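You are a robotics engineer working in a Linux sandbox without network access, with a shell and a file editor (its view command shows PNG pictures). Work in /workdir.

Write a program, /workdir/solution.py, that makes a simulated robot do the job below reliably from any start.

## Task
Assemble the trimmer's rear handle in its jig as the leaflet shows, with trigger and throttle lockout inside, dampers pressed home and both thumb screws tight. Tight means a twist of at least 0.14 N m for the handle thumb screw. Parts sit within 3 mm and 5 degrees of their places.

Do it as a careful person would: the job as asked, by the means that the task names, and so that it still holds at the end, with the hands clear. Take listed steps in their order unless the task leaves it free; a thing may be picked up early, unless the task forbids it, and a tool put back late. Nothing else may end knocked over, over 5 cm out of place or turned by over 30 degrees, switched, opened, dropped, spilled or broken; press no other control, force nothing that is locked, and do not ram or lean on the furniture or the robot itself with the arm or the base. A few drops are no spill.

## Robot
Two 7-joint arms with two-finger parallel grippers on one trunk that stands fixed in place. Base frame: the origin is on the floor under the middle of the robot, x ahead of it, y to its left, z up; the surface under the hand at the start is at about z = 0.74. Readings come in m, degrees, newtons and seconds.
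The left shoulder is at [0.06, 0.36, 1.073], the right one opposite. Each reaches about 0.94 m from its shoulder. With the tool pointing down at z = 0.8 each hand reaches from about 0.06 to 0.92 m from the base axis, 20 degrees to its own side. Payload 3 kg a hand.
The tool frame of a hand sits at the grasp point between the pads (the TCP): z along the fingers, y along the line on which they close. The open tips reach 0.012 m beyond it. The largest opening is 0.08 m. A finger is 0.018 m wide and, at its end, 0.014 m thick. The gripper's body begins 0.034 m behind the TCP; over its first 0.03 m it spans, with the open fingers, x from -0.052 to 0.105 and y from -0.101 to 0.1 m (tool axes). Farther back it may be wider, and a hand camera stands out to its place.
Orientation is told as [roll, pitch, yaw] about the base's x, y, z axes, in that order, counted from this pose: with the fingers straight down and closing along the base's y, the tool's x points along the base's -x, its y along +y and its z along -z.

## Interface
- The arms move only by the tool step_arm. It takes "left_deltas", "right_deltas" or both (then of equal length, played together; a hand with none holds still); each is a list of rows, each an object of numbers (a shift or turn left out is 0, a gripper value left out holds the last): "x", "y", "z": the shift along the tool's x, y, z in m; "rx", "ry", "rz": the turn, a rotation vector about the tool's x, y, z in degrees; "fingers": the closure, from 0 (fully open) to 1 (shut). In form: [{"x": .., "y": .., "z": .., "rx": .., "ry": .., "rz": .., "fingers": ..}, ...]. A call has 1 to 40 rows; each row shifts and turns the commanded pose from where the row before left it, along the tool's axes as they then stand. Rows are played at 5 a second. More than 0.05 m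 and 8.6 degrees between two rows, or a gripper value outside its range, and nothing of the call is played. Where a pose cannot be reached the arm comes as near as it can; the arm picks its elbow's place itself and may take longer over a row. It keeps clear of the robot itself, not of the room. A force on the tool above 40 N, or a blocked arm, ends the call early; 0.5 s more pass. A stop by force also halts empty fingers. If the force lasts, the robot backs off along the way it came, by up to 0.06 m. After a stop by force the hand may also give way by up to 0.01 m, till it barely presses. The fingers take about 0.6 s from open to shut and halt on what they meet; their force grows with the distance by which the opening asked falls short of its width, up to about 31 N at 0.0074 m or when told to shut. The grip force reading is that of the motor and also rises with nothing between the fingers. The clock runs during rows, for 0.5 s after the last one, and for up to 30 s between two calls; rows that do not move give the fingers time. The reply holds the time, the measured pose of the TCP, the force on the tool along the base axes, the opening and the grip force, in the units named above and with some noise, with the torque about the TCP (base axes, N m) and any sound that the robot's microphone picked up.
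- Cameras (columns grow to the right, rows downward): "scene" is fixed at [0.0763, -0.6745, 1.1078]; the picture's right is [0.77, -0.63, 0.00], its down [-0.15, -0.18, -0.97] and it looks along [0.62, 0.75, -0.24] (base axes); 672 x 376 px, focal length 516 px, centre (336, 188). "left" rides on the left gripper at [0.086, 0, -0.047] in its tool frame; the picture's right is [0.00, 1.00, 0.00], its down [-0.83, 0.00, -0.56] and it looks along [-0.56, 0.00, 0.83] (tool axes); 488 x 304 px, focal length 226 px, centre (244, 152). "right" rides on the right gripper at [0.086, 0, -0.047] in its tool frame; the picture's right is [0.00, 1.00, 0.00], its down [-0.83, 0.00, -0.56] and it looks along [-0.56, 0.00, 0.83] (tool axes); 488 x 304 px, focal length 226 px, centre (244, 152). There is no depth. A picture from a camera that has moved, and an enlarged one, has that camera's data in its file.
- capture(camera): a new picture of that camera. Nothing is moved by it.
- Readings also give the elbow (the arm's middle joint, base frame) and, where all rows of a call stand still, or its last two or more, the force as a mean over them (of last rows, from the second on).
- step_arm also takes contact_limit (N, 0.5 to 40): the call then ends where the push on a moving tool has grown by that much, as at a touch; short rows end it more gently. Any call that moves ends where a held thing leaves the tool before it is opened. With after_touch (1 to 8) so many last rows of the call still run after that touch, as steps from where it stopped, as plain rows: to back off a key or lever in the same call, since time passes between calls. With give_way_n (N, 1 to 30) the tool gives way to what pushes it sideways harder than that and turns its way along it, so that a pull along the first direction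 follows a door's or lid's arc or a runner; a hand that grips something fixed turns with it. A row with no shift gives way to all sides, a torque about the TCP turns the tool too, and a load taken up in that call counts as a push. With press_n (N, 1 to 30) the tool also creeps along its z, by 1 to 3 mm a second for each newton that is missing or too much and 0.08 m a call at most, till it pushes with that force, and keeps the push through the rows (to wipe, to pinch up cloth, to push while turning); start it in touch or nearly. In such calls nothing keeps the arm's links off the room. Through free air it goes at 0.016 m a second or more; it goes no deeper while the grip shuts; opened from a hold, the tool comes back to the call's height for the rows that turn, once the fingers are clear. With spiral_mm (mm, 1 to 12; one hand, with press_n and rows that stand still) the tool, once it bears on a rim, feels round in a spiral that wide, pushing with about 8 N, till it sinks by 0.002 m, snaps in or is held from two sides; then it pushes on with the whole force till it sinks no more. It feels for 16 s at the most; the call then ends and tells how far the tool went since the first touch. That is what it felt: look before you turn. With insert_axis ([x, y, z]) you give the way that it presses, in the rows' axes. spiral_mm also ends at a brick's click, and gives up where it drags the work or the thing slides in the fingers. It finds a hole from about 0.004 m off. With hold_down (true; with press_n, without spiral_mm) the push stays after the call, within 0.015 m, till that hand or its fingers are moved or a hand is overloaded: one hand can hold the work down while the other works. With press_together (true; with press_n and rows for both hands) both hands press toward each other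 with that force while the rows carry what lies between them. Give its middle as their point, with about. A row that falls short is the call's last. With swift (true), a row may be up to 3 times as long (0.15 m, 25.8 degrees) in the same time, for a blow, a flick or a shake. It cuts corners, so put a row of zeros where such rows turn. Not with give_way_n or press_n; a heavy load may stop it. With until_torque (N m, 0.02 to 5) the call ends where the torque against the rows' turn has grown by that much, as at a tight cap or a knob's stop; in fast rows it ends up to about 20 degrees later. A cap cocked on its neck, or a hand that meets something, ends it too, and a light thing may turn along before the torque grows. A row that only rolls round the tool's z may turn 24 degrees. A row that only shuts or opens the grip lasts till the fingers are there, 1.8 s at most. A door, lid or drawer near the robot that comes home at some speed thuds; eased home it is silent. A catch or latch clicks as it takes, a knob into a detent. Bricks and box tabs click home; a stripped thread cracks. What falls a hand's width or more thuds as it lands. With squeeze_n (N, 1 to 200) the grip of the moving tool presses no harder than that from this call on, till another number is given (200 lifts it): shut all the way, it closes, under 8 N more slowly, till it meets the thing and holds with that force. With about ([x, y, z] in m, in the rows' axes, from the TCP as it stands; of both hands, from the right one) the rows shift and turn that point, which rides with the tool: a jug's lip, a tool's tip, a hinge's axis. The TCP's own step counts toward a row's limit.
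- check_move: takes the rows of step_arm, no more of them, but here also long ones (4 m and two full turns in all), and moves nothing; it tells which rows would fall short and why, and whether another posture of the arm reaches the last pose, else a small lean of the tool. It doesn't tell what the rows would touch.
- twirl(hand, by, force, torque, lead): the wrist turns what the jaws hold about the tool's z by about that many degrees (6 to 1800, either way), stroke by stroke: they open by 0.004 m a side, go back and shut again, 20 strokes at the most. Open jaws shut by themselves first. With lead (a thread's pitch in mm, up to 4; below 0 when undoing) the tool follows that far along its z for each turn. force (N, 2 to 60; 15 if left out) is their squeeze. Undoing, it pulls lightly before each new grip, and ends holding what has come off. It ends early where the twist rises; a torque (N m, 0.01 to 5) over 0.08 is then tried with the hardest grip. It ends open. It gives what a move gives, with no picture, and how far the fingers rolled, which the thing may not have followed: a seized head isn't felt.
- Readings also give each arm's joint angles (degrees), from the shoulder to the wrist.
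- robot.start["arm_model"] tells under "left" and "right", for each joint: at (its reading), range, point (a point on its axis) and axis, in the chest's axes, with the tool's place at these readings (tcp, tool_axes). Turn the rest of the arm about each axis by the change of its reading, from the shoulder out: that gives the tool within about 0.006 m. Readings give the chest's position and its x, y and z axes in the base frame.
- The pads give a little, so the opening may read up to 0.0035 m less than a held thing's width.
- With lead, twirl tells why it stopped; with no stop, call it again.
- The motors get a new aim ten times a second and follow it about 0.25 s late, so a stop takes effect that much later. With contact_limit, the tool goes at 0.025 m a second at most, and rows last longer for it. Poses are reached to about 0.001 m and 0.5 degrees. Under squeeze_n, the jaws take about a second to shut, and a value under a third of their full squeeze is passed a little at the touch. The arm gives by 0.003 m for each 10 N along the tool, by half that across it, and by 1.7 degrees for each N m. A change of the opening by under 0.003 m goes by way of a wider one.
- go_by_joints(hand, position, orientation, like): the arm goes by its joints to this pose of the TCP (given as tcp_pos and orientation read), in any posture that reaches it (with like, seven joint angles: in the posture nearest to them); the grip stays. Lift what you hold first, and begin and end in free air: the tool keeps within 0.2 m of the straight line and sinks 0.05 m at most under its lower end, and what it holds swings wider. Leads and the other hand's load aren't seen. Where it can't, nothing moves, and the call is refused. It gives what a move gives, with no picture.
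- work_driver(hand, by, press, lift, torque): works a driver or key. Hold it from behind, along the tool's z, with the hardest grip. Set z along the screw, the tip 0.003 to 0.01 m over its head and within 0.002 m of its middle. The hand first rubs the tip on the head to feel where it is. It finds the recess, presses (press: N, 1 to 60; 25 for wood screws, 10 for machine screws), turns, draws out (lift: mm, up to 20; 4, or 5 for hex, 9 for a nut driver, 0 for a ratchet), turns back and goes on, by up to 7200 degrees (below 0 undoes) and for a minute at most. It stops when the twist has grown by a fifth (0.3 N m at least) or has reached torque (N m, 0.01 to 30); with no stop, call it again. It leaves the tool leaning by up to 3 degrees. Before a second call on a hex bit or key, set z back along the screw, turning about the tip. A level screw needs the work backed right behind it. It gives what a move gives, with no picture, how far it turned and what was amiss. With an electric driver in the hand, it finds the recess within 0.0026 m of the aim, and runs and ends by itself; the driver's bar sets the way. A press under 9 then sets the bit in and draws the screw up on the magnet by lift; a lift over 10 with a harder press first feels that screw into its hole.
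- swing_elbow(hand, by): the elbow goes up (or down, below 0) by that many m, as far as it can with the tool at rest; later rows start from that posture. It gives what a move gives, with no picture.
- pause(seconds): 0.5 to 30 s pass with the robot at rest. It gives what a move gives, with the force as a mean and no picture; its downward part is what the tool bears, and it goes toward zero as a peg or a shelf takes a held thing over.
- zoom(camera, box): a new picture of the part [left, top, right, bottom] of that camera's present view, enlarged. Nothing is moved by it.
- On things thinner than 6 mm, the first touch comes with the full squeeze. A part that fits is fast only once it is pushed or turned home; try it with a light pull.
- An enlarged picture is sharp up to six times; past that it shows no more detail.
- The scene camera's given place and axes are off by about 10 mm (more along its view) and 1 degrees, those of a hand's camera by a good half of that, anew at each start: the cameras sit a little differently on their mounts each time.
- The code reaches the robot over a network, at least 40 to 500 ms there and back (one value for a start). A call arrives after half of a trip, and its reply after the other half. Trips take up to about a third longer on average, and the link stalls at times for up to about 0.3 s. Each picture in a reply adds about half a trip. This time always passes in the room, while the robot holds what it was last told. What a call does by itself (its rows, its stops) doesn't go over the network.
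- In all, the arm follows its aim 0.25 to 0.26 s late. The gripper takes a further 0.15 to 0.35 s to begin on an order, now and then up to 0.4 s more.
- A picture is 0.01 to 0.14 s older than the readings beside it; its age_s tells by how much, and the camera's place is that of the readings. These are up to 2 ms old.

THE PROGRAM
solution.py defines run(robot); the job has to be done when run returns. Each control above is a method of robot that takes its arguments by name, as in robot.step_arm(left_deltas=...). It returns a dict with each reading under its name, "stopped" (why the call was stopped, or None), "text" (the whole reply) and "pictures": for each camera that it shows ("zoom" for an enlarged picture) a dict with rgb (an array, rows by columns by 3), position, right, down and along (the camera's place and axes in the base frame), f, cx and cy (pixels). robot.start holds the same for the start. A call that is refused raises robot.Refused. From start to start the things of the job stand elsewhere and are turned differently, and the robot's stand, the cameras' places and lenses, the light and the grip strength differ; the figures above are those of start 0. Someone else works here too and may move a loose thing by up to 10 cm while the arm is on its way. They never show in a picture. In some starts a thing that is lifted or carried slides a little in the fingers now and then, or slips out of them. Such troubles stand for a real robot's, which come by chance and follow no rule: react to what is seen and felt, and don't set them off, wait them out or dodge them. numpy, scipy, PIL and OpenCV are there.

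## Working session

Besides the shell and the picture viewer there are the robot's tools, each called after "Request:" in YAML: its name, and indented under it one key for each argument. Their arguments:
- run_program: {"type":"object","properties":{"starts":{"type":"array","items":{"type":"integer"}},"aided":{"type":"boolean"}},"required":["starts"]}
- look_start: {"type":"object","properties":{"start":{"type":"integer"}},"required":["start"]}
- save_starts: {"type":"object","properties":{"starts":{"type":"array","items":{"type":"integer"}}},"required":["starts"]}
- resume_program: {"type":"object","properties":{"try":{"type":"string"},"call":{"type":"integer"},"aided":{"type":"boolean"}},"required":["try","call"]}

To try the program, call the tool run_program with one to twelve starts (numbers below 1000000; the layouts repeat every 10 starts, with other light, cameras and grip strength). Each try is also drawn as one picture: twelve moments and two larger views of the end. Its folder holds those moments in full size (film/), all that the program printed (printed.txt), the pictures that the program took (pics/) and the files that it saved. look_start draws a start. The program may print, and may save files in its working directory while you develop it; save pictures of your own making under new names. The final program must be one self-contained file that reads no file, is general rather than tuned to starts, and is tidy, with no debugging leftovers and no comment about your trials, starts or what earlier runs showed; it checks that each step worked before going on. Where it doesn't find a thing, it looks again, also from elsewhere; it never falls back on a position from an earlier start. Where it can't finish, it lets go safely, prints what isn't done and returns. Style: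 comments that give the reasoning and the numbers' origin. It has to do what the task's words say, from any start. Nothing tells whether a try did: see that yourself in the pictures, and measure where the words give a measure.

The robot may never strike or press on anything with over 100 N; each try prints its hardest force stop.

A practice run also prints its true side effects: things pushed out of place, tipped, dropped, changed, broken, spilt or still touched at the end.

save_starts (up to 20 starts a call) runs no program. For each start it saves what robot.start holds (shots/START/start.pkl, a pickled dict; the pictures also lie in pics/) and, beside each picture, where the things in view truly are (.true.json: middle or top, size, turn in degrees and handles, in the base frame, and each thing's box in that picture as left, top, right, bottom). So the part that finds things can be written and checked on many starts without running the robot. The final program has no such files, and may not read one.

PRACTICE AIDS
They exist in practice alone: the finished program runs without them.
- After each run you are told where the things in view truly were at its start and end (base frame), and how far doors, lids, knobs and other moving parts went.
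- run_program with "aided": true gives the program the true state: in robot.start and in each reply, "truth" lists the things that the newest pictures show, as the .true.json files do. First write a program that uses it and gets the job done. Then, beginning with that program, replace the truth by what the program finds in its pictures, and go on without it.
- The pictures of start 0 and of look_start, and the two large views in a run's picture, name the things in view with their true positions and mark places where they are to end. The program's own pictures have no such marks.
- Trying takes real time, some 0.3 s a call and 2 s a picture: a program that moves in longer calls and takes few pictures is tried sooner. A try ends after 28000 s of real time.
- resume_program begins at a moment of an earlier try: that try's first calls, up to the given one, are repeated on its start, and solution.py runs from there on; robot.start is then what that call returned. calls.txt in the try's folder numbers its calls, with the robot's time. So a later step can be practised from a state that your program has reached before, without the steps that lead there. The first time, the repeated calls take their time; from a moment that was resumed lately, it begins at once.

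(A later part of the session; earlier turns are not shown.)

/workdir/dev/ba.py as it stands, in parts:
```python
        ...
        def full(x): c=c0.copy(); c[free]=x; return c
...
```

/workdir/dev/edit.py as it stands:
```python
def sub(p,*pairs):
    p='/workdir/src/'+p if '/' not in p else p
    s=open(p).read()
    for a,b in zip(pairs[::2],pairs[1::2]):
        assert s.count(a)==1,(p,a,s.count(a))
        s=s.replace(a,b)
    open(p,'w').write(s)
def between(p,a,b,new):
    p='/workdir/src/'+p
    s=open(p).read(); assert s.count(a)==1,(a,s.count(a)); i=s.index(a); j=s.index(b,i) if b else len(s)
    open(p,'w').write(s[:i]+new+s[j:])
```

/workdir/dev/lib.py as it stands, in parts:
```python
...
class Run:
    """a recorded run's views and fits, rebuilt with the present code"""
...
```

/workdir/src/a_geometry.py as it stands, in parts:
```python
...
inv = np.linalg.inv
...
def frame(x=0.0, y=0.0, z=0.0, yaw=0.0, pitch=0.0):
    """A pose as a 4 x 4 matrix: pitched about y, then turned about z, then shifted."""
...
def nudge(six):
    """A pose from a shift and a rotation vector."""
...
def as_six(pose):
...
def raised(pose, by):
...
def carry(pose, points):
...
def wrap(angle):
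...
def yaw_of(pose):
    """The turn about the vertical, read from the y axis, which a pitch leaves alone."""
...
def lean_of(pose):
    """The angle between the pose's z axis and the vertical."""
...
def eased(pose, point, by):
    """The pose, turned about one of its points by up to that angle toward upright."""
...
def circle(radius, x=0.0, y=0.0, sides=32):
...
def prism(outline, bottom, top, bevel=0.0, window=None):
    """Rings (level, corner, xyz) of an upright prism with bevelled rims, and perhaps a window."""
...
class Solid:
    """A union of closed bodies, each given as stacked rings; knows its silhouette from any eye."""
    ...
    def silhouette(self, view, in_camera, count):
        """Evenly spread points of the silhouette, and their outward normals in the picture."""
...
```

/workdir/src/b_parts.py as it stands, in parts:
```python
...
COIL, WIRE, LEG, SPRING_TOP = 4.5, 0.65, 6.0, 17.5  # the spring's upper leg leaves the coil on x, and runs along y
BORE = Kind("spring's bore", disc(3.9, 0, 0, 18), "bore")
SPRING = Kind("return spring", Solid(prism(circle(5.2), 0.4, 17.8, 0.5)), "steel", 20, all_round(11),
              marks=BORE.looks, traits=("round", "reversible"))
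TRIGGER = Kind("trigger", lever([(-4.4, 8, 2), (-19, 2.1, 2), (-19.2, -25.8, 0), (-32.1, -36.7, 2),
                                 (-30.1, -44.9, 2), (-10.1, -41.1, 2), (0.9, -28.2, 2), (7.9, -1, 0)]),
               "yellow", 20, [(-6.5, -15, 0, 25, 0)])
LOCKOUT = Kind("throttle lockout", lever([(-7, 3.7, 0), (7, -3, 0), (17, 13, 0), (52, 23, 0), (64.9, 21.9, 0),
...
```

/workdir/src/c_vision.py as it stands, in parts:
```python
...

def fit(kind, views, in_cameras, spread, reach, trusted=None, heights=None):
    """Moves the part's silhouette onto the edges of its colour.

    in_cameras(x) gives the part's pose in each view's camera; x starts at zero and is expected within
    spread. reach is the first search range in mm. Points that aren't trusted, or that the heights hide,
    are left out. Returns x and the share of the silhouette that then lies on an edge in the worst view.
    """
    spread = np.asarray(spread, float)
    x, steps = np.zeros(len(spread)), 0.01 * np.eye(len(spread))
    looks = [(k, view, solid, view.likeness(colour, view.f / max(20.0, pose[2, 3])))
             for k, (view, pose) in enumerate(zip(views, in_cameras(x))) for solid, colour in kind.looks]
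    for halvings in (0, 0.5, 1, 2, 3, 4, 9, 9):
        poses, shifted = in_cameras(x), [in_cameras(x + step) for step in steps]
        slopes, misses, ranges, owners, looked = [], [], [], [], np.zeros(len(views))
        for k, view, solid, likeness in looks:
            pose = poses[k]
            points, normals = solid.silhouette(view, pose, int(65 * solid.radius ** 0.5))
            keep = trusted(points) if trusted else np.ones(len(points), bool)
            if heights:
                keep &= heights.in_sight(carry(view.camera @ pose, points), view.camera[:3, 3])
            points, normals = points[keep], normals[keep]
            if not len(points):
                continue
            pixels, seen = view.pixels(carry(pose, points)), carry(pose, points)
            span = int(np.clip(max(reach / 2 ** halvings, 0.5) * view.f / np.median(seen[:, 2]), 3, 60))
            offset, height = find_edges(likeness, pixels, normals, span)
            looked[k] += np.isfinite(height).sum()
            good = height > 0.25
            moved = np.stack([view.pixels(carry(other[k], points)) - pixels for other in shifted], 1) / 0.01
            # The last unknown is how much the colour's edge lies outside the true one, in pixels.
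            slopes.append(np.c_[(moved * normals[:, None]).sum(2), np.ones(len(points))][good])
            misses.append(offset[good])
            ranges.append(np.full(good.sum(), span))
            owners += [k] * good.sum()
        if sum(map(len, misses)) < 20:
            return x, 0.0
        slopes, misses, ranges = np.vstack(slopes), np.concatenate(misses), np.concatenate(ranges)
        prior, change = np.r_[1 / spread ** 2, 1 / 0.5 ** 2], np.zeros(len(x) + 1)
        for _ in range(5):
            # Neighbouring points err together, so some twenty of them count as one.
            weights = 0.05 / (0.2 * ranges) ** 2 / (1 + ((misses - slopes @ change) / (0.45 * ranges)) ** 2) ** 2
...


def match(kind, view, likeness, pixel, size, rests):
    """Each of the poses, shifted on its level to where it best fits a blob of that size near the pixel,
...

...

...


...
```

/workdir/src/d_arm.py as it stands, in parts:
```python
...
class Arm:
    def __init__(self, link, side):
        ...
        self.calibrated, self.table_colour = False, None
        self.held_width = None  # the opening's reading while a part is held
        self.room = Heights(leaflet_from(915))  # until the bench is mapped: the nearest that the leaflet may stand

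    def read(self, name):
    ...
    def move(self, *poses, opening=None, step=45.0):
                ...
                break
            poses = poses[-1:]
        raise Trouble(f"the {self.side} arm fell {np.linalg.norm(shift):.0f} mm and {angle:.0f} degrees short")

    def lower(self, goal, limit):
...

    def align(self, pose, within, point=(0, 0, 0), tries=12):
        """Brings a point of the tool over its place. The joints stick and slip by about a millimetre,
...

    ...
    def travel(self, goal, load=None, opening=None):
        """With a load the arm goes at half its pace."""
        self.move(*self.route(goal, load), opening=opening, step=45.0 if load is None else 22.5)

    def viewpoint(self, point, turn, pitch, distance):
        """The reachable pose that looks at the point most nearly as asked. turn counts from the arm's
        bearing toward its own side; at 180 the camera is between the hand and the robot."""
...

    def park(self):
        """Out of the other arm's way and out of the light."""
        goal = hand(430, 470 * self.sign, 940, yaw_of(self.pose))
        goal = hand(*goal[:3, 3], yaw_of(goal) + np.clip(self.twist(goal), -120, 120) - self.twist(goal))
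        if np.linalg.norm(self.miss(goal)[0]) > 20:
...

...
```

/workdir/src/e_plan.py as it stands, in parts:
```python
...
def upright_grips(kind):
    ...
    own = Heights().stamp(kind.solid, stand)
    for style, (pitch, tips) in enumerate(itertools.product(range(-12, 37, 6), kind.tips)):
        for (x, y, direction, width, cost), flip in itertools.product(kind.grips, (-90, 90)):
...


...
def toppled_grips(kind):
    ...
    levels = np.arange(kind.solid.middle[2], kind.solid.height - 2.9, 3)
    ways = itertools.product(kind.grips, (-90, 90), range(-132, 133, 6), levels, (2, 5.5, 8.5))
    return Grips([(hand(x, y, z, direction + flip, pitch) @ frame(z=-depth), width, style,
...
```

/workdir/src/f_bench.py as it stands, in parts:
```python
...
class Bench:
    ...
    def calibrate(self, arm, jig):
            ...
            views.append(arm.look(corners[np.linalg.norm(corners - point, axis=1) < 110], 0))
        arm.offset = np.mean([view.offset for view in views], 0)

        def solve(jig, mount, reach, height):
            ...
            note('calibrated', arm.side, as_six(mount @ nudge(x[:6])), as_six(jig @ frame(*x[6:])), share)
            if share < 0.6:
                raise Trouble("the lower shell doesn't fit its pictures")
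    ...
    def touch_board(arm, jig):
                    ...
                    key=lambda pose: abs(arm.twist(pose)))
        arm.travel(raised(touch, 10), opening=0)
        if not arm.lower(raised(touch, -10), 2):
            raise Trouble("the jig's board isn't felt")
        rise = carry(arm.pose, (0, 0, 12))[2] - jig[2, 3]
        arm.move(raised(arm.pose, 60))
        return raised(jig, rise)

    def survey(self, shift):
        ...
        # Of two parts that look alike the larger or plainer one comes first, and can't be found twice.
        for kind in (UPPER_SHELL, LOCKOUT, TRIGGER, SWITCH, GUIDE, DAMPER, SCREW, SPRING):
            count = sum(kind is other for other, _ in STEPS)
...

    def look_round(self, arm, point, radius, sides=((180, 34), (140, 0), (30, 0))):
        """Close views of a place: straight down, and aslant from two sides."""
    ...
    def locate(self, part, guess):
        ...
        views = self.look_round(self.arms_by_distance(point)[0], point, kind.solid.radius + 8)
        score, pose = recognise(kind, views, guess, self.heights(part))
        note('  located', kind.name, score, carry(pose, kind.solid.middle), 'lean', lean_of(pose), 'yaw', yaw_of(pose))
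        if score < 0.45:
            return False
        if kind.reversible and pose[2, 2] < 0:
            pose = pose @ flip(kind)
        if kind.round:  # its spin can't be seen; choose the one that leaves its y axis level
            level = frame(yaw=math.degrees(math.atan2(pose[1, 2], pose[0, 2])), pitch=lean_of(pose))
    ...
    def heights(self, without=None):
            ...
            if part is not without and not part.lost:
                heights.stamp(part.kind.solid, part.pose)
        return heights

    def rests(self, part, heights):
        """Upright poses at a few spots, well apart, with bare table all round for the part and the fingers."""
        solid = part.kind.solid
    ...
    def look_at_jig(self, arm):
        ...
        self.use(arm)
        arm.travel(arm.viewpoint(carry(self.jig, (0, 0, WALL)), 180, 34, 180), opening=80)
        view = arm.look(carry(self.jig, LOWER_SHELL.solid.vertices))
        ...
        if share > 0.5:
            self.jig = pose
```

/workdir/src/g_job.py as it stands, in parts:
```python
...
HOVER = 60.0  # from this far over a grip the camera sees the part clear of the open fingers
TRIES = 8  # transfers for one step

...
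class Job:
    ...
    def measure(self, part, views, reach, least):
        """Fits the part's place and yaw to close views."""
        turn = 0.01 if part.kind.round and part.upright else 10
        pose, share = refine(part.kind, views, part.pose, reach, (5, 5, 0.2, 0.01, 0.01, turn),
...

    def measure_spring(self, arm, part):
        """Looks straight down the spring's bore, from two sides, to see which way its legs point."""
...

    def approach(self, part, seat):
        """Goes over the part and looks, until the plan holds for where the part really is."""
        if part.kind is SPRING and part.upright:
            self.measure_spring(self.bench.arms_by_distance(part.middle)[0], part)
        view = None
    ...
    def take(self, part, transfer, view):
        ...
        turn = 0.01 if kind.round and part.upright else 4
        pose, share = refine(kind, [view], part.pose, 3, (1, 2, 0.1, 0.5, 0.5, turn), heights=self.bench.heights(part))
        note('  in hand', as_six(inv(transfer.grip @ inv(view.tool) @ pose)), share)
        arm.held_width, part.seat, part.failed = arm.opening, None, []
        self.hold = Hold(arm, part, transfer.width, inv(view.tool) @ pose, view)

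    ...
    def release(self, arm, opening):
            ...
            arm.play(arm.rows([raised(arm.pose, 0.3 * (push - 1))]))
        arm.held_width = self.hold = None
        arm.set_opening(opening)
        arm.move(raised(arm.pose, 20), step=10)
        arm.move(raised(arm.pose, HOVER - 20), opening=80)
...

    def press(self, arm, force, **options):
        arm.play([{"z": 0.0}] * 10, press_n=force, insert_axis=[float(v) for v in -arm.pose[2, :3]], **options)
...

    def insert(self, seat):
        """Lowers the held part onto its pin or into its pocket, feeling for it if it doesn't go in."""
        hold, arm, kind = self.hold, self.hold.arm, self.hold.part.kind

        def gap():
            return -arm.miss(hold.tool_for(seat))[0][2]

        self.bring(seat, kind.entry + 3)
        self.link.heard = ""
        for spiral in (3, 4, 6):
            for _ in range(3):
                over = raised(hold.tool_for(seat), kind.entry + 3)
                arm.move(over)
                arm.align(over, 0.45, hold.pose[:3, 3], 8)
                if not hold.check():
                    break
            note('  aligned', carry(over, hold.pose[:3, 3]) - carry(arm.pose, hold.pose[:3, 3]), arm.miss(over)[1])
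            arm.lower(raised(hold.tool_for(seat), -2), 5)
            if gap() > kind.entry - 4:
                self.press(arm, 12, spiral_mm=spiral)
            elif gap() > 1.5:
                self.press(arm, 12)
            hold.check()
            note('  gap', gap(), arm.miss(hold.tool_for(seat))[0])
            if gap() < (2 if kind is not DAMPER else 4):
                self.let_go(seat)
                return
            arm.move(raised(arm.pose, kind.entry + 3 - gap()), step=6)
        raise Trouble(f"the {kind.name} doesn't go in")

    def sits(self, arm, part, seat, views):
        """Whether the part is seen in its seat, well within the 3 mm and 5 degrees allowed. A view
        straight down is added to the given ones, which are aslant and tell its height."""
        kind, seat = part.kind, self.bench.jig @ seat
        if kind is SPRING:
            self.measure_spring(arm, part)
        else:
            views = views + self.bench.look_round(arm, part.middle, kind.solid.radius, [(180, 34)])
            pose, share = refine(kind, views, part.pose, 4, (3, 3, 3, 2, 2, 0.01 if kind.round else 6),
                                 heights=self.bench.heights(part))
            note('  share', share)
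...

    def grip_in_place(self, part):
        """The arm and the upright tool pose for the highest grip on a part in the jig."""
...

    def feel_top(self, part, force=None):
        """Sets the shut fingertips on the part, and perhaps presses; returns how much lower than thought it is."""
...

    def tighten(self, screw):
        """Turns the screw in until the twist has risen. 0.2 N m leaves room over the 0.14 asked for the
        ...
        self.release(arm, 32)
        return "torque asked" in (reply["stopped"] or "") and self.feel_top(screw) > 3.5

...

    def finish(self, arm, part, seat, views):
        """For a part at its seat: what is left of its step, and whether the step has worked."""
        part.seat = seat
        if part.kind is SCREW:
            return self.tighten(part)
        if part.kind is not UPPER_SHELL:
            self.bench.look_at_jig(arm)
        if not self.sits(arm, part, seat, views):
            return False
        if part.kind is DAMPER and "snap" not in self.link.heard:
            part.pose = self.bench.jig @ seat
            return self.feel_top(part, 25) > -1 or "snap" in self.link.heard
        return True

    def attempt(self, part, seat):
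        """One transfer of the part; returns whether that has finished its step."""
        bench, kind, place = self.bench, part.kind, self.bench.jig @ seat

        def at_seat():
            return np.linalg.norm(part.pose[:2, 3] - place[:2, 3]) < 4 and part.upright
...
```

View /workdir/pics/a.png

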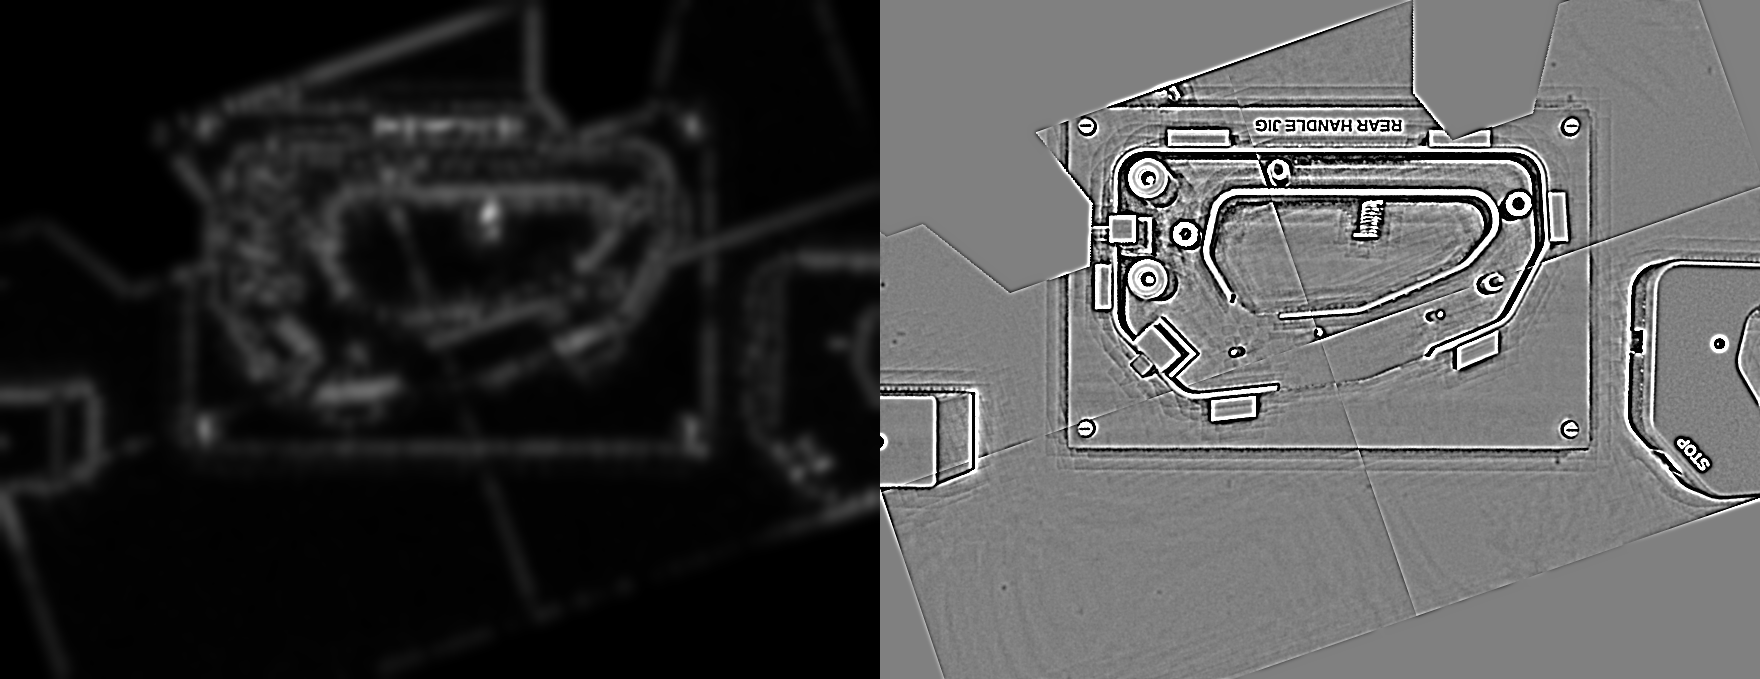

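```bash
cd /workdir/dev; cp -r ../src ../src_017; cat > /tmp/e.py <<'E'
from edit import *
between('c_vision.py','def fit(kind','def match(kind','''def fit(kind, views, in_cameras, spread, reach, trusted=None, heights=None):
    """Moves the part's silhouette onto the edges of its colour.

    in_cameras(x) gives the part's pose in each view's camera; x starts at zero and is expected within
    spread. reach is the first search range in mm. Points that aren't trusted, or that the heights hide,
    are left out. Returns x and the share of the silhouette that then lies on an edge in the worst view.
    """
    # Further unknowns, in pixels: each picture's own shift (0.002 of its focal length, for what the
    # calibration leaves), and last how far a colour's edge lies outside the true one.
    n = len(spread)
    prior = 1 / np.r_[spread, np.repeat([0.002 * view.f for view in views], 2), 0.5] ** 2
    x, steps = np.zeros(len(prior)), 0.01 * np.eye(n)
    looks = [(k, view, solid, view.likeness(colour, view.f / max(20.0, pose[2, 3])))
             for k, (view, pose) in enumerate(zip(views, in_cameras(x[:n]))) for solid, colour in kind.looks]
    for halvings in (0, 0.5, 1, 2, 3, 4, 9, 9):
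        poses, shifted = in_cameras(x[:n]), [in_cameras(x[:n] + step) for step in steps]
        slopes, misses, ranges, owners, looked = [], [], [], [], np.zeros(len(views))
        for k, view, solid, likeness in looks:
            pose, own = poses[k], slice(n + 2 * k, n + 2 * k + 2)
            points, normals = solid.silhouette(view, pose, int(65 * solid.radius ** 0.5))
            keep = trusted(points) if trusted else np.ones(len(points), bool)
            if heights:
                keep &= heights.in_sight(carry(view.camera @ pose, points), view.camera[:3, 3])
            points, normals = points[keep], normals[keep]
            if not len(points):
                continue
            pixels, seen = view.pixels(carry(pose, points)), carry(pose, points)
            span = int(np.clip(max(reach / 2 ** halvings, 0.5) * view.f / np.median(seen[:, 2]), 3, 60))
            offset, height = find_edges(likeness, pixels + x[own] + x[-1] * normals, normals, span)
            looked[k] += np.isfinite(height).sum()
            good = height > 0.25
            moved = np.stack([view.pixels(carry(other[k], points)) - pixels for other in shifted], 1) / 0.01
            slope = np.zeros((len(points), len(x)))
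            slope[:, :n], slope[:, own], slope[:, -1] = (moved * normals[:, None]).sum(2), normals, 1
            slopes.append(slope[good])
            misses.append(offset[good])
            ranges.append(np.full(good.sum(), span))
            owners += [k] * good.sum()
        if sum(map(len, misses)) < 20:
            return x[:n], 0.0
        slopes, misses, ranges = np.vstack(slopes), np.concatenate(misses), np.concatenate(ranges)
        change = np.zeros(len(x))
        for _ in range(5):
            # Neighbouring points err together, so some twenty of them count as one.
            weights = 0.05 / (0.2 * ranges) ** 2 / (1 + ((misses - slopes @ change) / (0.45 * ranges)) ** 2) ** 2
            weights *= (ranges / 3) ** 1.5
            weighted = slopes.T * weights
            change = np.linalg.solve(weighted @ slopes + np.diag(prior), weighted @ misses - prior * x)
        x += change
    fitting = np.bincount(owners, np.abs(misses - slopes @ change) < 0.6 * ranges, len(views))
    return x[:n], (fitting / np.maximum(looked, 1))[looked >= 0.1 * looked.max()].min()


''')
E
./py /tmp/e.py; cat cal.py
```

```text
# cal.py RUN side : calibration overlays
from lib import *
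r=Run(sys.argv[1]); side=sys.argv[2]
ids=[i for i,(s,idx,who) in enumerate(r.meta['views']) if who=='calibrate' and s==side][-6:]
jig=r.meta['jig']
if len(sys.argv)>3:
    v=[float(x) for x in sys.argv[3].split(',')]; jig=frame(*v[:4])
    r.job.arms[side=='left'].mount=nudge(v[4:])
ims=[]
for i in ids:
    V=r.view(i); im=draw(V,[(LOWER_SHELL,jig)]); ims.append(label(im,f'{i}'))
for i in ids:
    V=r.view(i); l=np.nan_to_num(V.likeness('grey'),nan=.5); ims.append(np.ascontiguousarray(np.dstack([(255*l).astype(np.uint8)]*3)[::-1,::-1]))
print(ims[0].shape)
sheet(ims,'a',3)
```

```bash
cd /workdir/dev; cat > t30.py <<'E'
# calibration on the recorded views, with the board at its true height
from lib import *
import sys
def go(run,colours):
    r=Run(run); out=[]
    for side in ('right','left'):
        ids=[i for i,(s,idx,who) in enumerate(r.meta['views']) if who=='calibrate' and s==side][:6]
        if len(ids)<6: continue
        arm=r.job.arms[side=='left']; arm.mount=np.eye(4); arm.calibrated=False
        views=[r.view(i) for i in ids]; arm.offset=np.mean([v.offset for v in views],0)
        T=next(t for e in r.log if isinstance(e[2],dict) for t in e[2].get('truth',[]) if 'lower' in t['name'])
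        for col in colours:
            LOWER_SHELL.looks[0]=(LOWER_SHELL.solid,col)
            jig,mount=frame(1000*T['centre'][0],1000*T['centre'][1]-5,752,-90),np.eye(4)
            res=[]
            for reach,h in ((20,3),(4,3)):
                def ic(x): return [inv(v.nominal@mount@nudge(x[:6]))@jig@frame(*x[6:]) for v in views]
                x,share=fit(LOWER_SHELL,views,ic,(6,6,8,1,1,1,10,10,h,3),reach,wall_top)
                jig,mount=jig@frame(*x[6:]),mount@nudge(x[:6]); res.append(round(share,2))
            print(run,side[0],col,res,(jig[:3,3]-1000*np.array(T['centre'])+(0,0,11)).round(1),round(yaw_of(jig),2),as_six(mount).round(2))
COLOURS['g2']=(lambda a,b,light: np.maximum(np.minimum(b,1.2-b),0)*0.7-0.2*light,0.1,0.4)
for s in sys.argv[1:]: go('017_start'+s,['grey','g2','dark grey'])
E
./py t30.py 1 2 3 8 9
```

```text
017_start1 r grey [np.float64(0.75), np.float64(0.75)] [-0.1 -5.4 -1.6] -90.1 [ 2.16 -1.37  0.23 -1.12  0.21  0.52]
017_start1 r g2 [np.float64(0.85), np.float64(0.85)] [-0.2 -5.4 -1.8] -90.15 [ 2.26 -2.28  0.31 -1.38  0.18  0.55]
017_start1 r dark grey [np.float64(0.81), np.float64(0.81)] [-0.2 -5.4 -1.5] -90.15 [ 2.17 -2.36  0.17 -1.42  0.21  0.56]
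017_start1 l grey [np.float64(0.84), np.float64(0.84)] [-0.  -5.4 -1.9] -89.89 [ 2.26 -2.66 -7.92 -0.08  0.03  0.04]
017_start1 l g2 [np.float64(0.91), np.float64(0.91)] [-0.  -5.4 -1.6] -89.88 [ 2.16 -2.95 -8.13 -0.18  0.05  0.03]
017_start1 l dark grey [np.float64(0.87), np.float64(0.87)] [ 0.  -5.4 -1.1] -89.92 [ 2.05 -2.99 -8.48 -0.22  0.07  0.08]
017_start2 r grey [np.float64(0.43), np.float64(0.43)] [ 0.1 -5.2  0.1] -90.04 [-3.14  0.72  2.92 -0.2  -0.12  0.23]
017_start2 r g2 [np.float64(0.6), np.float64(0.6)] [ 0.  -5.2 -0.1] -90.05 [-3.18  0.51  3.31 -0.24 -0.09  0.24]
017_start2 r dark grey [np.float64(0.42), np.float64(0.54)] [ 0.  -5.3 -0.2] -90.03 [-3.28  0.14  3.56 -0.31 -0.07  0.21]
017_start3 r grey [np.float64(0.88), np.float64(0.88)] [ 0.1 -5.  -1.2] -90.04 [ 2.84 -3.65  5.36  0.42 -0.01  0.08]
017_start3 r g2 [np.float64(0.83), np.float64(0.83)] [ 0.2 -5.  -1.4] -90.0 [ 3.15 -4.08  5.82  0.32 -0.1   0.02]
017_start3 r dark grey [np.float64(0.77), np.float64(0.77)] [ 0.2 -5.  -1.3] -89.99 [ 3.09 -4.35  5.87  0.25 -0.09  0.01]
017_start3 l grey [np.float64(0.79), np.float64(0.79)] [ 0.2 -5.1 -1.9] -89.93 [ 0.56 -0.16  2.94  0.06 -0.44 -0.04]
017_start3 l g2 [np.float64(0.72), np.float64(0.72)] [ 0.1 -5.1 -2.1] -90.0 [ 0.51 -1.51  2.95 -0.37 -0.42  0.07]
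017_start3 l dark grey [np.float64(0.69), np.float64(0.69)] [ 0.1 -5.1 -2. ] -89.98 [ 0.26 -1.62  3.11 -0.38 -0.36  0.07]
017_start8 r grey [np.float64(0.47), np.float64(0.47)] [-0.  -5.5 -1. ] -90.04 [-2.01  1.03  5.32  0.01 -0.46  0.13]
017_start8 r g2 [np.float64(0.63), np.float64(0.63)] [-0.  -5.4 -1. ] -90.04 [-1.86  0.68  5.4  -0.09 -0.51  0.12]
017_start8 r dark grey [np.float64(0.59), np.float64(0.59)] [-0.1 -5.5 -1. ] -90.04 [-1.88  0.28  5.55 -0.18 -0.5   0.11]
017_start8 l grey [np.float64(0.69), np.float64(0.69)] [ 0.3 -5.4 -1.9] -89.83 [-0.34  1.87 -8.96  0.24  0.04 -0.13]
017_start8 l g2 [np.float64(0.8), np.float64(0.8)] [ 0.2 -5.4 -1.8] -89.82 [-0.27  1.47 -8.97  0.13  0.01 -0.13]
017_start8 l dark grey [np.float64(0.78), np.float64(0.78)] [ 0.2 -5.3 -1.6] -89.85 [-0.37  1.5  -9.06  0.13  0.03 -0.08]
017_start9 r grey [np.float64(0.71), np.float64(0.71)] [-0.1 -4.7 -0.2] -89.99 [-0.46 -0.29  4.18  0.56 -0.08 -0.27]
017_start9 r g2 [np.float64(0.83), np.float64(0.83)] [-0.1 -4.7 -0.3] -89.98 [-0.08 -0.9   4.41  0.37 -0.2  -0.32]
017_start9 r dark grey [np.float64(0.78), np.float64(0.78)] [-0.1 -4.7 -0.2] -89.98 [-0.08 -1.29  4.4   0.27 -0.2  -0.33]
017_start9 l grey [np.float64(0.82), np.float64(0.82)] [ 0.  -4.8 -1. ] -89.92 [-1.99 -1.4  -0.85 -0.16 -0.23 -0.06]
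017_start9 l g2 [np.float64(0.78), np.float64(0.79)] [-0.  -4.7 -0.9] -89.93 [-1.8  -1.81 -0.9  -0.3  -0.29 -0.06]
017_start9 l dark grey [np.float64(0.7), np.float64(0.75)] [-0.  -4.7 -0.6] -89.93 [-1.97 -1.68 -1.03 -0.27 -0.25 -0.03]
```

```bash
cd /workdir/dev; cat > /tmp/e.py <<'E'
from edit import *
# ---- parts
sub('b_parts.py',
'''BORE = Kind("spring's bore", disc(3.9, 0, 0, 18), "bore")
SPRING = Kind("return spring", Solid(prism(circle(5.2), 0.4, 17.8, 0.5)), "steel", 20, all_round(11),
              marks=BORE.looks, traits=("round", "reversible"))
''','''# Pinched from other directions than these four, the spring turns in the fingers until it is in one of them.
SPRING = Kind("return spring", Solid(prism(circle(5.2), 0.4, 17.8, 0.5)), "steel", 20,
              [(0, 0, direction, 10.5, direction < 90) for direction in (22.5, 67.5, 112.5, 157.5)],
              marks=[(disc(3.9, 0, 0, 18), "bore")], traits=("round", "reversible"))
''',
'''"yellow", 20, [(-6.5, -15, 0, 25, 0)])''','''"yellow", 20, [(-21, -38.7, -49.8, 17.5, 1), (-6.5, -15, 0, 25, 0)])''')
# ---- arm
sub('d_arm.py',
'''        self.held_width = None  # the opening's reading while a part is held
''','''        self.held_width = None  # the opening's reading while a part is held
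        self.cramped = False  # whether a move has fallen short since the posture was last set
''',
'''            poses = poses[-1:]
        raise Trouble(''','''            poses = poses[-1:]
        self.cramped = True
        raise Trouble(''',
'''    def align(self''','''    def press(self, force, **options):
        """Bears straight down with that force."""
        self.play([{"z": 0.0}] * 10, press_n=force, insert_axis=[float(v) for v in -self.pose[2, :3]], **options)
        note('    pressed', force, options, self.read('ft_force'), self.link.reply.get('heard'), (self.link.reply['stopped'] or '')[28:130])

    def feel(self, touch, force=4):
        """Sets the shut fingertips down where a surface is expected; returns how much lower it is."""
        self.travel(raised(touch, 12), opening=0)
        if not self.lower(raised(touch, -10), 2):
            sunk = np.inf
        else:
            self.press(force)  # after a stop the hand backs off a little, so only now do the tips rest on it
            sunk = self.miss(touch)[0][2]
        self.move(raised(touch, 30))
        note('  felt', sunk)
        return sunk

    def align(self''',
'''        """With a load the arm goes at half its pace."""
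''','''        """With a load the arm goes at half its pace."""
        joints = np.abs(self.read("joint angles"))
        if load is None and (self.cramped or joints[2] > 70 or joints[4] > 135):
            self.unwind()
''',
'''    def viewpoint(self''','''    def unwind(self):
        """Near the poses where two joints line up, the arm may wind itself toward their stops. High over
        the bench's front edge it is set back to a plain posture: elbow up, third and fifth joint at zero."""
        note('  unwind', self.side, self.read('joint angles'))
        self.cramped, high = False, raised(self.pose, max(0, 980 - self.pose[2, 3]))
        high[0, 3] = min(high[0, 3], 660)
        self.play(self.rows([raised(self.pose, max(0, CRUISE - self.pose[2, 3])), high]))
        self.link.call("go_by_joints", hand=self.side, position=[0.6, 0.36 * self.sign, 1.0], orientation=[0, 0, 0],
                       like=[0, 10, 0, 120, 0, 50, 0])

    def viewpoint(self''',
'''        """Out of the other arm's way and out of the light."""
        goal = hand(430, 470 * self.sign, 940, yaw_of(self.pose))
''','''        """Out of the other arm's way and out of the light, but not so near that the upper arm stands upright."""
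        goal = hand(520, 620 * self.sign, 950, yaw_of(self.pose))
''')
sub('e_plan.py','itertools.product(range(-12, 37, 6), kind.tips)','itertools.product(range(-12, 49, 6), kind.tips)',
'''    ways = itertools.product(kind.grips, (-90, 90)''','''    pinches = all_round(kind.grips[0][3]) if kind.round else kind.grips
    ways = itertools.product(pinches, (-90, 90)''')
# ---- bench
sub('f_bench.py',
'''        arm.offset = np.mean([view.offset for view in views], 0)
''','''        # Two more from opposite sides, with the shell as near as a held part will be.
        for turn in (90, -90):
            pose = hand(*carry(jig, (0, -45, PIN_TOP + 20)), yaw_of(jig) + turn)
            if arm.reaches(pose):
                arm.travel(pose)
                views.append(arm.look(carry(jig, [(0, -45, WALL)]), 45))
        arm.offset = np.mean([view.offset for view in views], 0)
''',
'if share < 0.6:','if share < 0.3:',
'''        arm.travel(raised(touch, 10), opening=0)
        if not arm.lower(raised(touch, -10), 2):
            raise Trouble("the jig's board isn't felt")
        rise = carry(arm.pose, (0, 0, 12))[2] - jig[2, 3]
        arm.move(raised(arm.pose, 60))
        return raised(jig, rise)
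''','''        sunk = arm.feel(touch)
        if abs(sunk) > 8:
            raise Trouble("the jig's board isn't felt where it is seen")
        return raised(jig, -sunk)
''',
'''        for kind in (UPPER_SHELL, LOCKOUT''','''        self.parts = []
        for kind in (UPPER_SHELL, LOCKOUT''',
'''    def look_round(self, arm, point, radius, sides=((180, 34), (140, 0), (30, 0))):''',
'''    def look_round(self, arm, point, radius, sides=((150, 34), (140, 0), (30, 0))):''',
'''        score, pose = recognise(kind, views, guess, self.heights(part))
''','''        score, pose = recognise(kind, views, guess, self.heights(part))
        if kind is SPRING:
            standing, contrast = spring_from_above(views[:1], eased(guess, kind.solid.middle, 180))
            if contrast > 0.3:
                score, pose = 1.0, standing
''',
'''        if kind.round:  # its spin''','''        if kind.round and lean_of(pose) > 6:  # its spin''',
'''                heights.stamp(part.kind.solid, part.pose)
        return heights
''','''                heights.stamp(part.kind.solid, part.pose)
                if part.kind is SPRING and part.seat is not None:  # it has play on its pin, and turns at a touch
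                    heights.stamp(disc(8.5, 0, 0, SPRING_TOP), part.pose)
        return heights
''',
'''carry(self.jig, (0, 0, WALL)), 180, 34, 180), opening=80)''','''carry(self.jig, (0, 0, WALL)), 165, 34, 180), opening=80)''',
'''            self.jig = pose''','''            self.jig = pose
        return view''')
# ---- job
between('g_job.py','    def measure_spring(','    def approach(','''    def measure_spring(self, part):
        """Looks straight down the spring's bore, from two sides, to see which way its legs point."""
        arm = self.bench.arms_by_distance(part.middle)[0]
        views = self.bench.look_round(arm, carry(part.pose, (0, 0, SPRING_TOP)), 8, ((150, 34), (90, 34)))
        pose, contrast = spring_from_above(views, part.pose)
        note('  spring', as_six(pose), contrast)
        self.confirm(part, pose, contrast > 0.3)

''')
sub('g_job.py','self.measure_spring(self.bench.arms_by_distance(part.middle)[0], part)','self.measure_spring(part)',
'''        """Fits the part's place and yaw to close views."""
''','''        """Fits the part's place and yaw to close views. An upright spring is seen better from above."""
        if part.kind is SPRING and part.upright:
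            return
''',
'''        pose, share = refine(kind, [view], part.pose, 3, (1, 2, 0.1, 0.5, 0.5, turn), heights=self.bench.heights(part))
''','''        pose, share = refine(kind, [view], part.pose, 3, (1, 2, 0.1, 0.5, 0.5, turn), heights=self.bench.heights(part))
        if kind is SPRING and part.upright:
            pose = frame(*view.tool[:3, 1] * (inv(view.tool) @ part.pose)[1, 3] * -1) @ part.pose
''',
'''        arm.held_width = self.hold = None
        arm.set_opening(opening)
''','''        arm.held_width = self.hold = None
        arm.set_opening(max(opening, arm.opening + 3.4))  # a change under 3 mm would go by way of a wider one
''')
between('g_job.py','    def press(self','    def grip_in_place','''    def insert(self, seat):
        """Lowers the held part onto its pin or into its pocket, feeling for it if it doesn't go in."""
        hold, arm, kind = self.hold, self.hold.arm, self.hold.part.kind

        def gap():
            return -arm.miss(hold.tool_for(seat))[0][2]

        self.bring(seat, kind.entry + 3)
        self.link.heard = ""
        for spiral in (3, 4, 6):
            for _ in range(3):
                over = raised(hold.tool_for(seat), kind.entry + 3)
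                arm.move(over)
                arm.align(over, 0.45, hold.pose[:3, 3], 8)
                if not hold.check():
                    break
            note('  aligned', carry(over, hold.pose[:3, 3]) - carry(arm.pose, hold.pose[:3, 3]), arm.miss(over)[1])
            arm.lower(raised(hold.tool_for(seat), -2), 5)
            if kind is DAMPER and 1.5 < gap() < kind.entry - 4:  # on its pin, and not yet over the catch
                arm.press(12)
            if gap() > 2:
                arm.press(12, spiral_mm=spiral)
            note('  gap', gap(), arm.miss(hold.tool_for(seat))[0])
            if gap() < 3 or "snap" in self.link.heard:
                self.let_go(seat)
                return
            arm.move(raised(arm.pose, kind.entry + 3 - gap()), step=6)
        raise Trouble(f"the {kind.name} doesn't go in")

    def sits(self, part, views):
        """Whether the part is seen in its seat, well within the 3 mm and 5 degrees allowed. Views from
        above tell place and yaw; one aslant also tells the height."""
        kind, seat = part.kind, self.bench.jig @ part.seat
        if kind is SPRING:
            self.measure_spring(part)
        else:
            spread = (3, 3, 3 if len(views) > 1 else 0.01, 0.01, 0.01, 0.01 if kind.round else 6)
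            pose, share = refine(kind, views, eased(part.pose, kind.solid.middle, 180), 4, spread,
                                 heights=self.bench.heights(part))
            note('  share', share)
            self.confirm(part, pose, share > 0.35)
        shift = part.middle - carry(seat, kind.solid.middle)
        angle = 0 if kind.any_yaw else wrap(yaw_of(part.pose) - yaw_of(seat))
        note('  sits', kind.name, shift, angle, 'time', self.link.reply['time_s'])
        return np.linalg.norm(shift[:2]) < 2.5 and shift[2] < 3.5 and abs(angle) < 3.5

''')
between('g_job.py','    def feel_top(','    def tighten','''    def feel_top(self, part, force=4):
        """Presses on the part with the shut fingertips; returns how much lower than thought it is."""
        arm, touch = self.grip_in_place(part)
        touch[2, 3] = part.points[:, 2].max() + 12
        return arm.feel(touch, force)

''')
between('g_job.py','    def finish(','    def attempt','''    def finish(self, arm, part, seat, views):
        """For a part at its seat: what is left of its step, and whether the step has worked."""
        part.seat = seat
        if part.kind is SCREW:
            return self.tighten(part)
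        if part.kind is UPPER_SHELL:
            return self.sits(part, views + self.bench.look_round(arm, part.middle, part.kind.solid.radius, [(165, 34)]))
        above = self.bench.look_at_jig(arm)
        if not self.sits(part, views + [above]):
            return False
        for other in self.bench.parts:
            if other is not part and other.seat is not None:
                self.sits(other, [above])
        if part.kind is DAMPER and "snap" not in self.link.heard:
            part.pose = self.bench.jig @ seat
            return self.feel_top(part, 25) > -1 or "snap" in self.link.heard
        return True

''')
sub('g_job.py','TRIES = 8','TRIES = 12','self.feel_top(screw) > 3.5','3.5 < self.feel_top(screw) < 9')
E
./py /tmp/e.py; ./build.sh rec
```

```text
1799 solution.py
```

Request:
run_program:
  starts: [1,2,3]
  aided: true

```text
start 1: the program ran to its end; ended at 958 s after 379 calls; force stops 0; side effects: none; picture: runs/018_start1/film.png
truly, at the start (base frame, m): upper handle shell middle [0.943, 0.315, 0.747], turned -163.0 degrees; throttle trigger middle [0.684, 0.379, 0.749], turned 6.0 degrees; throttle lockout lever middle [0.657, 0.228, 0.749], turned 73.0 degrees; return spring middle [0.641, -0.15, 0.749], turned 121.0 degrees; stop switch middle [0.738, -0.27, 0.749], turned 87.0 degrees; throttle cable guide middle [0.884, -0.131, 0.749], turned -173.0 degrees; vibration damper middle [0.662, 0.107, 0.749], turned -43.0 degrees; vibration damper middle [0.587, -0.138, 0.749], turned -5.0 degrees; handle thumb screw middle [0.805, -0.152, 0.757], turned 81.0 degrees; handle thumb screw middle [0.786, -0.357, 0.757], turned -124.0 degrees; line eyelet middle [0.665, -0.41, 0.75], turned -90.0 degrees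; screw block middle [0.85, -0.25, 0.753], turned -90.0 degrees; line eyelet middle [0.665, -0.485, 0.75], turned -84.0 degrees; lower handle shell middle [0.769, 0.001, 0.763], turned -90.0 degrees; line head housing middle [0.795, -0.48, 0.761], turned -80.0 degrees; feed spring middle [0.67, -0.59, 0.747], turned -90.0 degrees
truly, at the end (base frame, m): upper handle shell middle [0.769, 0.001, 0.773], turned -90.0 degrees; throttle trigger middle [0.789, -0.032, 0.765], turned -88.0 degrees; throttle lockout lever middle [0.809, 0.019, 0.765], turned -90.0 degrees; return spring middle [0.798, -0.004, 0.765], turned -91.0 degrees; throttle cable guide middle [0.751, -0.101, 0.765], turned -90.0 degrees; vibration damper middle [0.727, -0.084, 0.766], turned -171.0 degrees; vibration damper middle [0.774, -0.084, 0.766], turned 9.0 degrees; handle thumb screw middle [0.751, -0.069, 0.777], turned -40.0 degrees; handle thumb screw middle [0.736, 0.092, 0.777], turned -18.0 degrees; feed spring middle [0.67, -0.59, 0.747], turned -90.0 degrees; line eyelet middle [0.665, -0.485, 0.75], turned -84.0 degrees; line eyelet middle [0.665, -0.41, 0.75], turned -90.0 degrees; cracked pulley middle [0.795, 0.695, 0.756], turned -90.0 degrees; line head housing middle [0.795, -0.48, 0.761], turned -80.0 degrees; scrap tray middle [0.81, 0.86, 0.754], turned -90.0 degrees; friction plate middle [0.905, 0.695, 0.747], turned -90.0 degrees
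The handle is assembled and both thumb screws are tight.
calls 379 cpu 39.8

start 2: the program ran to its end; ended at 954 s after 485 calls; force stops 0; side effects: none; picture: runs/018_start2/film.png
truly, at the start (base frame, m): upper handle shell middle [0.886, 0.07, 0.747], turned -78.0 degrees; throttle trigger middle [0.727, 0.025, 0.749], turned 168.0 degrees; throttle lockout lever middle [0.681, 0.173, 0.749], turned 131.0 degrees; return spring middle [0.621, -0.096, 0.749], turned 80.0 degrees; stop switch middle [0.716, -0.394, 0.749], turned -2.0 degrees; throttle cable guide middle [0.643, -0.286, 0.749], turned -61.0 degrees; vibration damper middle [0.614, -0.239, 0.749], turned 57.0 degrees; vibration damper middle [0.763, -0.367, 0.749], turned -168.0 degrees; handle thumb screw middle [0.695, -0.138, 0.757], turned 35.0 degrees; handle thumb screw middle [0.939, -0.282, 0.757], turned 42.0 degrees; lower handle shell middle [0.819, -0.199, 0.763], turned -90.0 degrees; line eyelet middle [0.715, -0.61, 0.75], turned -90.0 degrees
truly, at the end (base frame, m): upper handle shell middle [0.886, 0.07, 0.747], turned -78.0 degrees; throttle trigger middle [0.838, -0.233, 0.765], turned -90.0 degrees; throttle lockout lever middle [0.799, -0.143, 0.773], turned -104.0 degrees; return spring middle [0.847, -0.205, 0.765], turned -91.0 degrees; stop switch middle [0.858, -0.284, 0.765], turned -135.0 degrees; throttle cable guide middle [0.799, -0.302, 0.765], turned -89.0 degrees; vibration damper middle [0.775, -0.285, 0.766], turned 57.0 degrees; vibration damper middle [0.822, -0.285, 0.766], turned 97.0 degrees; handle thumb screw middle [0.695, -0.138, 0.757], turned 35.0 degrees; handle thumb screw middle [0.939, -0.282, 0.757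], turned 42.0 degrees; line eyelet middle [0.715, -0.61, 0.75], turned -90.0 degrees; line eyelet middle [0.715, -0.685, 0.75], turned -84.0 degrees; feed spring middle [0.72, -0.79, 0.747], turned -90.0 degrees; line head housing middle [0.845, -0.68, 0.761], turned -80.0 degrees; scrap tray middle [0.86, 0.66, 0.754], turned -90.0 degrees; cracked pulley middle [0.845, 0.495, 0.756], turned -90.0 degrees
Trying again: the part has slipped out of the fingers.
Trying again: the part has slipped out of the fingers.
Trying again: the part has slipped out of the fingers.
Trying again: the part has slipped out of the fingers.
Stopped: the throttle lockout is nowhere to be seen. Not done: throttle lockout, upper shell, thumb screw, thumb screw.
calls 485 cpu 216.8

start 3: the program ran to its end; ended at 880 s after 397 calls; force stops 0; side effects: none; picture: runs/018_start3/film.png
truly, at the start (base frame, m): upper handle shell middle [0.785, 0.109, 0.747], turned -106.0 degrees; throttle trigger middle [0.625, -0.098, 0.749], turned 156.0 degrees; throttle lockout lever middle [0.653, 0.219, 0.749], turned -90.0 degrees; return spring middle [0.884, -0.136, 0.749], turned -112.0 degrees; stop switch middle [0.728, -0.46, 0.749], turned 9.0 degrees; throttle cable guide middle [0.622, -0.317, 0.749], turned -13.0 degrees; vibration damper middle [0.762, -0.306, 0.749], turned -1.0 degrees; vibration damper middle [0.612, -0.487, 0.749], turned -50.0 degrees; handle thumb screw middle [0.693, -0.296, 0.757], turned -166.0 degrees; handle thumb screw middle [0.778, -0.356, 0.757], turned 104.0 degrees; line eyelet middle [0.665, -0.56, 0.75], turned -90.0 degrees
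truly, at the end (base frame, m): upper handle shell middle [0.769, -0.149, 0.773], turned -90.0 degrees; throttle trigger middle [0.79, -0.183, 0.765], turned -91.0 degrees; throttle lockout lever middle [0.81, -0.132, 0.765], turned -89.0 degrees; stop switch middle [0.81, -0.234, 0.765], turned -136.0 degrees; throttle cable guide middle [0.751, -0.252, 0.765], turned -90.0 degrees; vibration damper middle [0.774, -0.234, 0.766], turned 56.0 degrees; handle thumb screw middle [0.751, -0.219, 0.777], turned 93.0 degrees; handle thumb screw middle [0.736, -0.058, 0.777], turned 90.0 degrees; line eyelet middle [0.665, -0.635, 0.75], turned -84.0 degrees; line eyelet middle [0.665, -0.56, 0.75], turned -90.0 degrees; line head housing middle [0.795, -0.63, 0.761], turned -80.0 degrees; cracked pulley middle [0.795, 0.545, 0.756], turned -90.0 degrees; scrap tray middle [0.81, 0.71, 0.754], turned -90.0 degrees; friction plate middle [0.905, 0.545, 0.747], turned -90.0 degrees; screw block middle [0.85, -0.4, 0.753], turned -90.0 degrees
The handle is assembled and both thumb screws are tight.
calls 397 cpu 43.7
```

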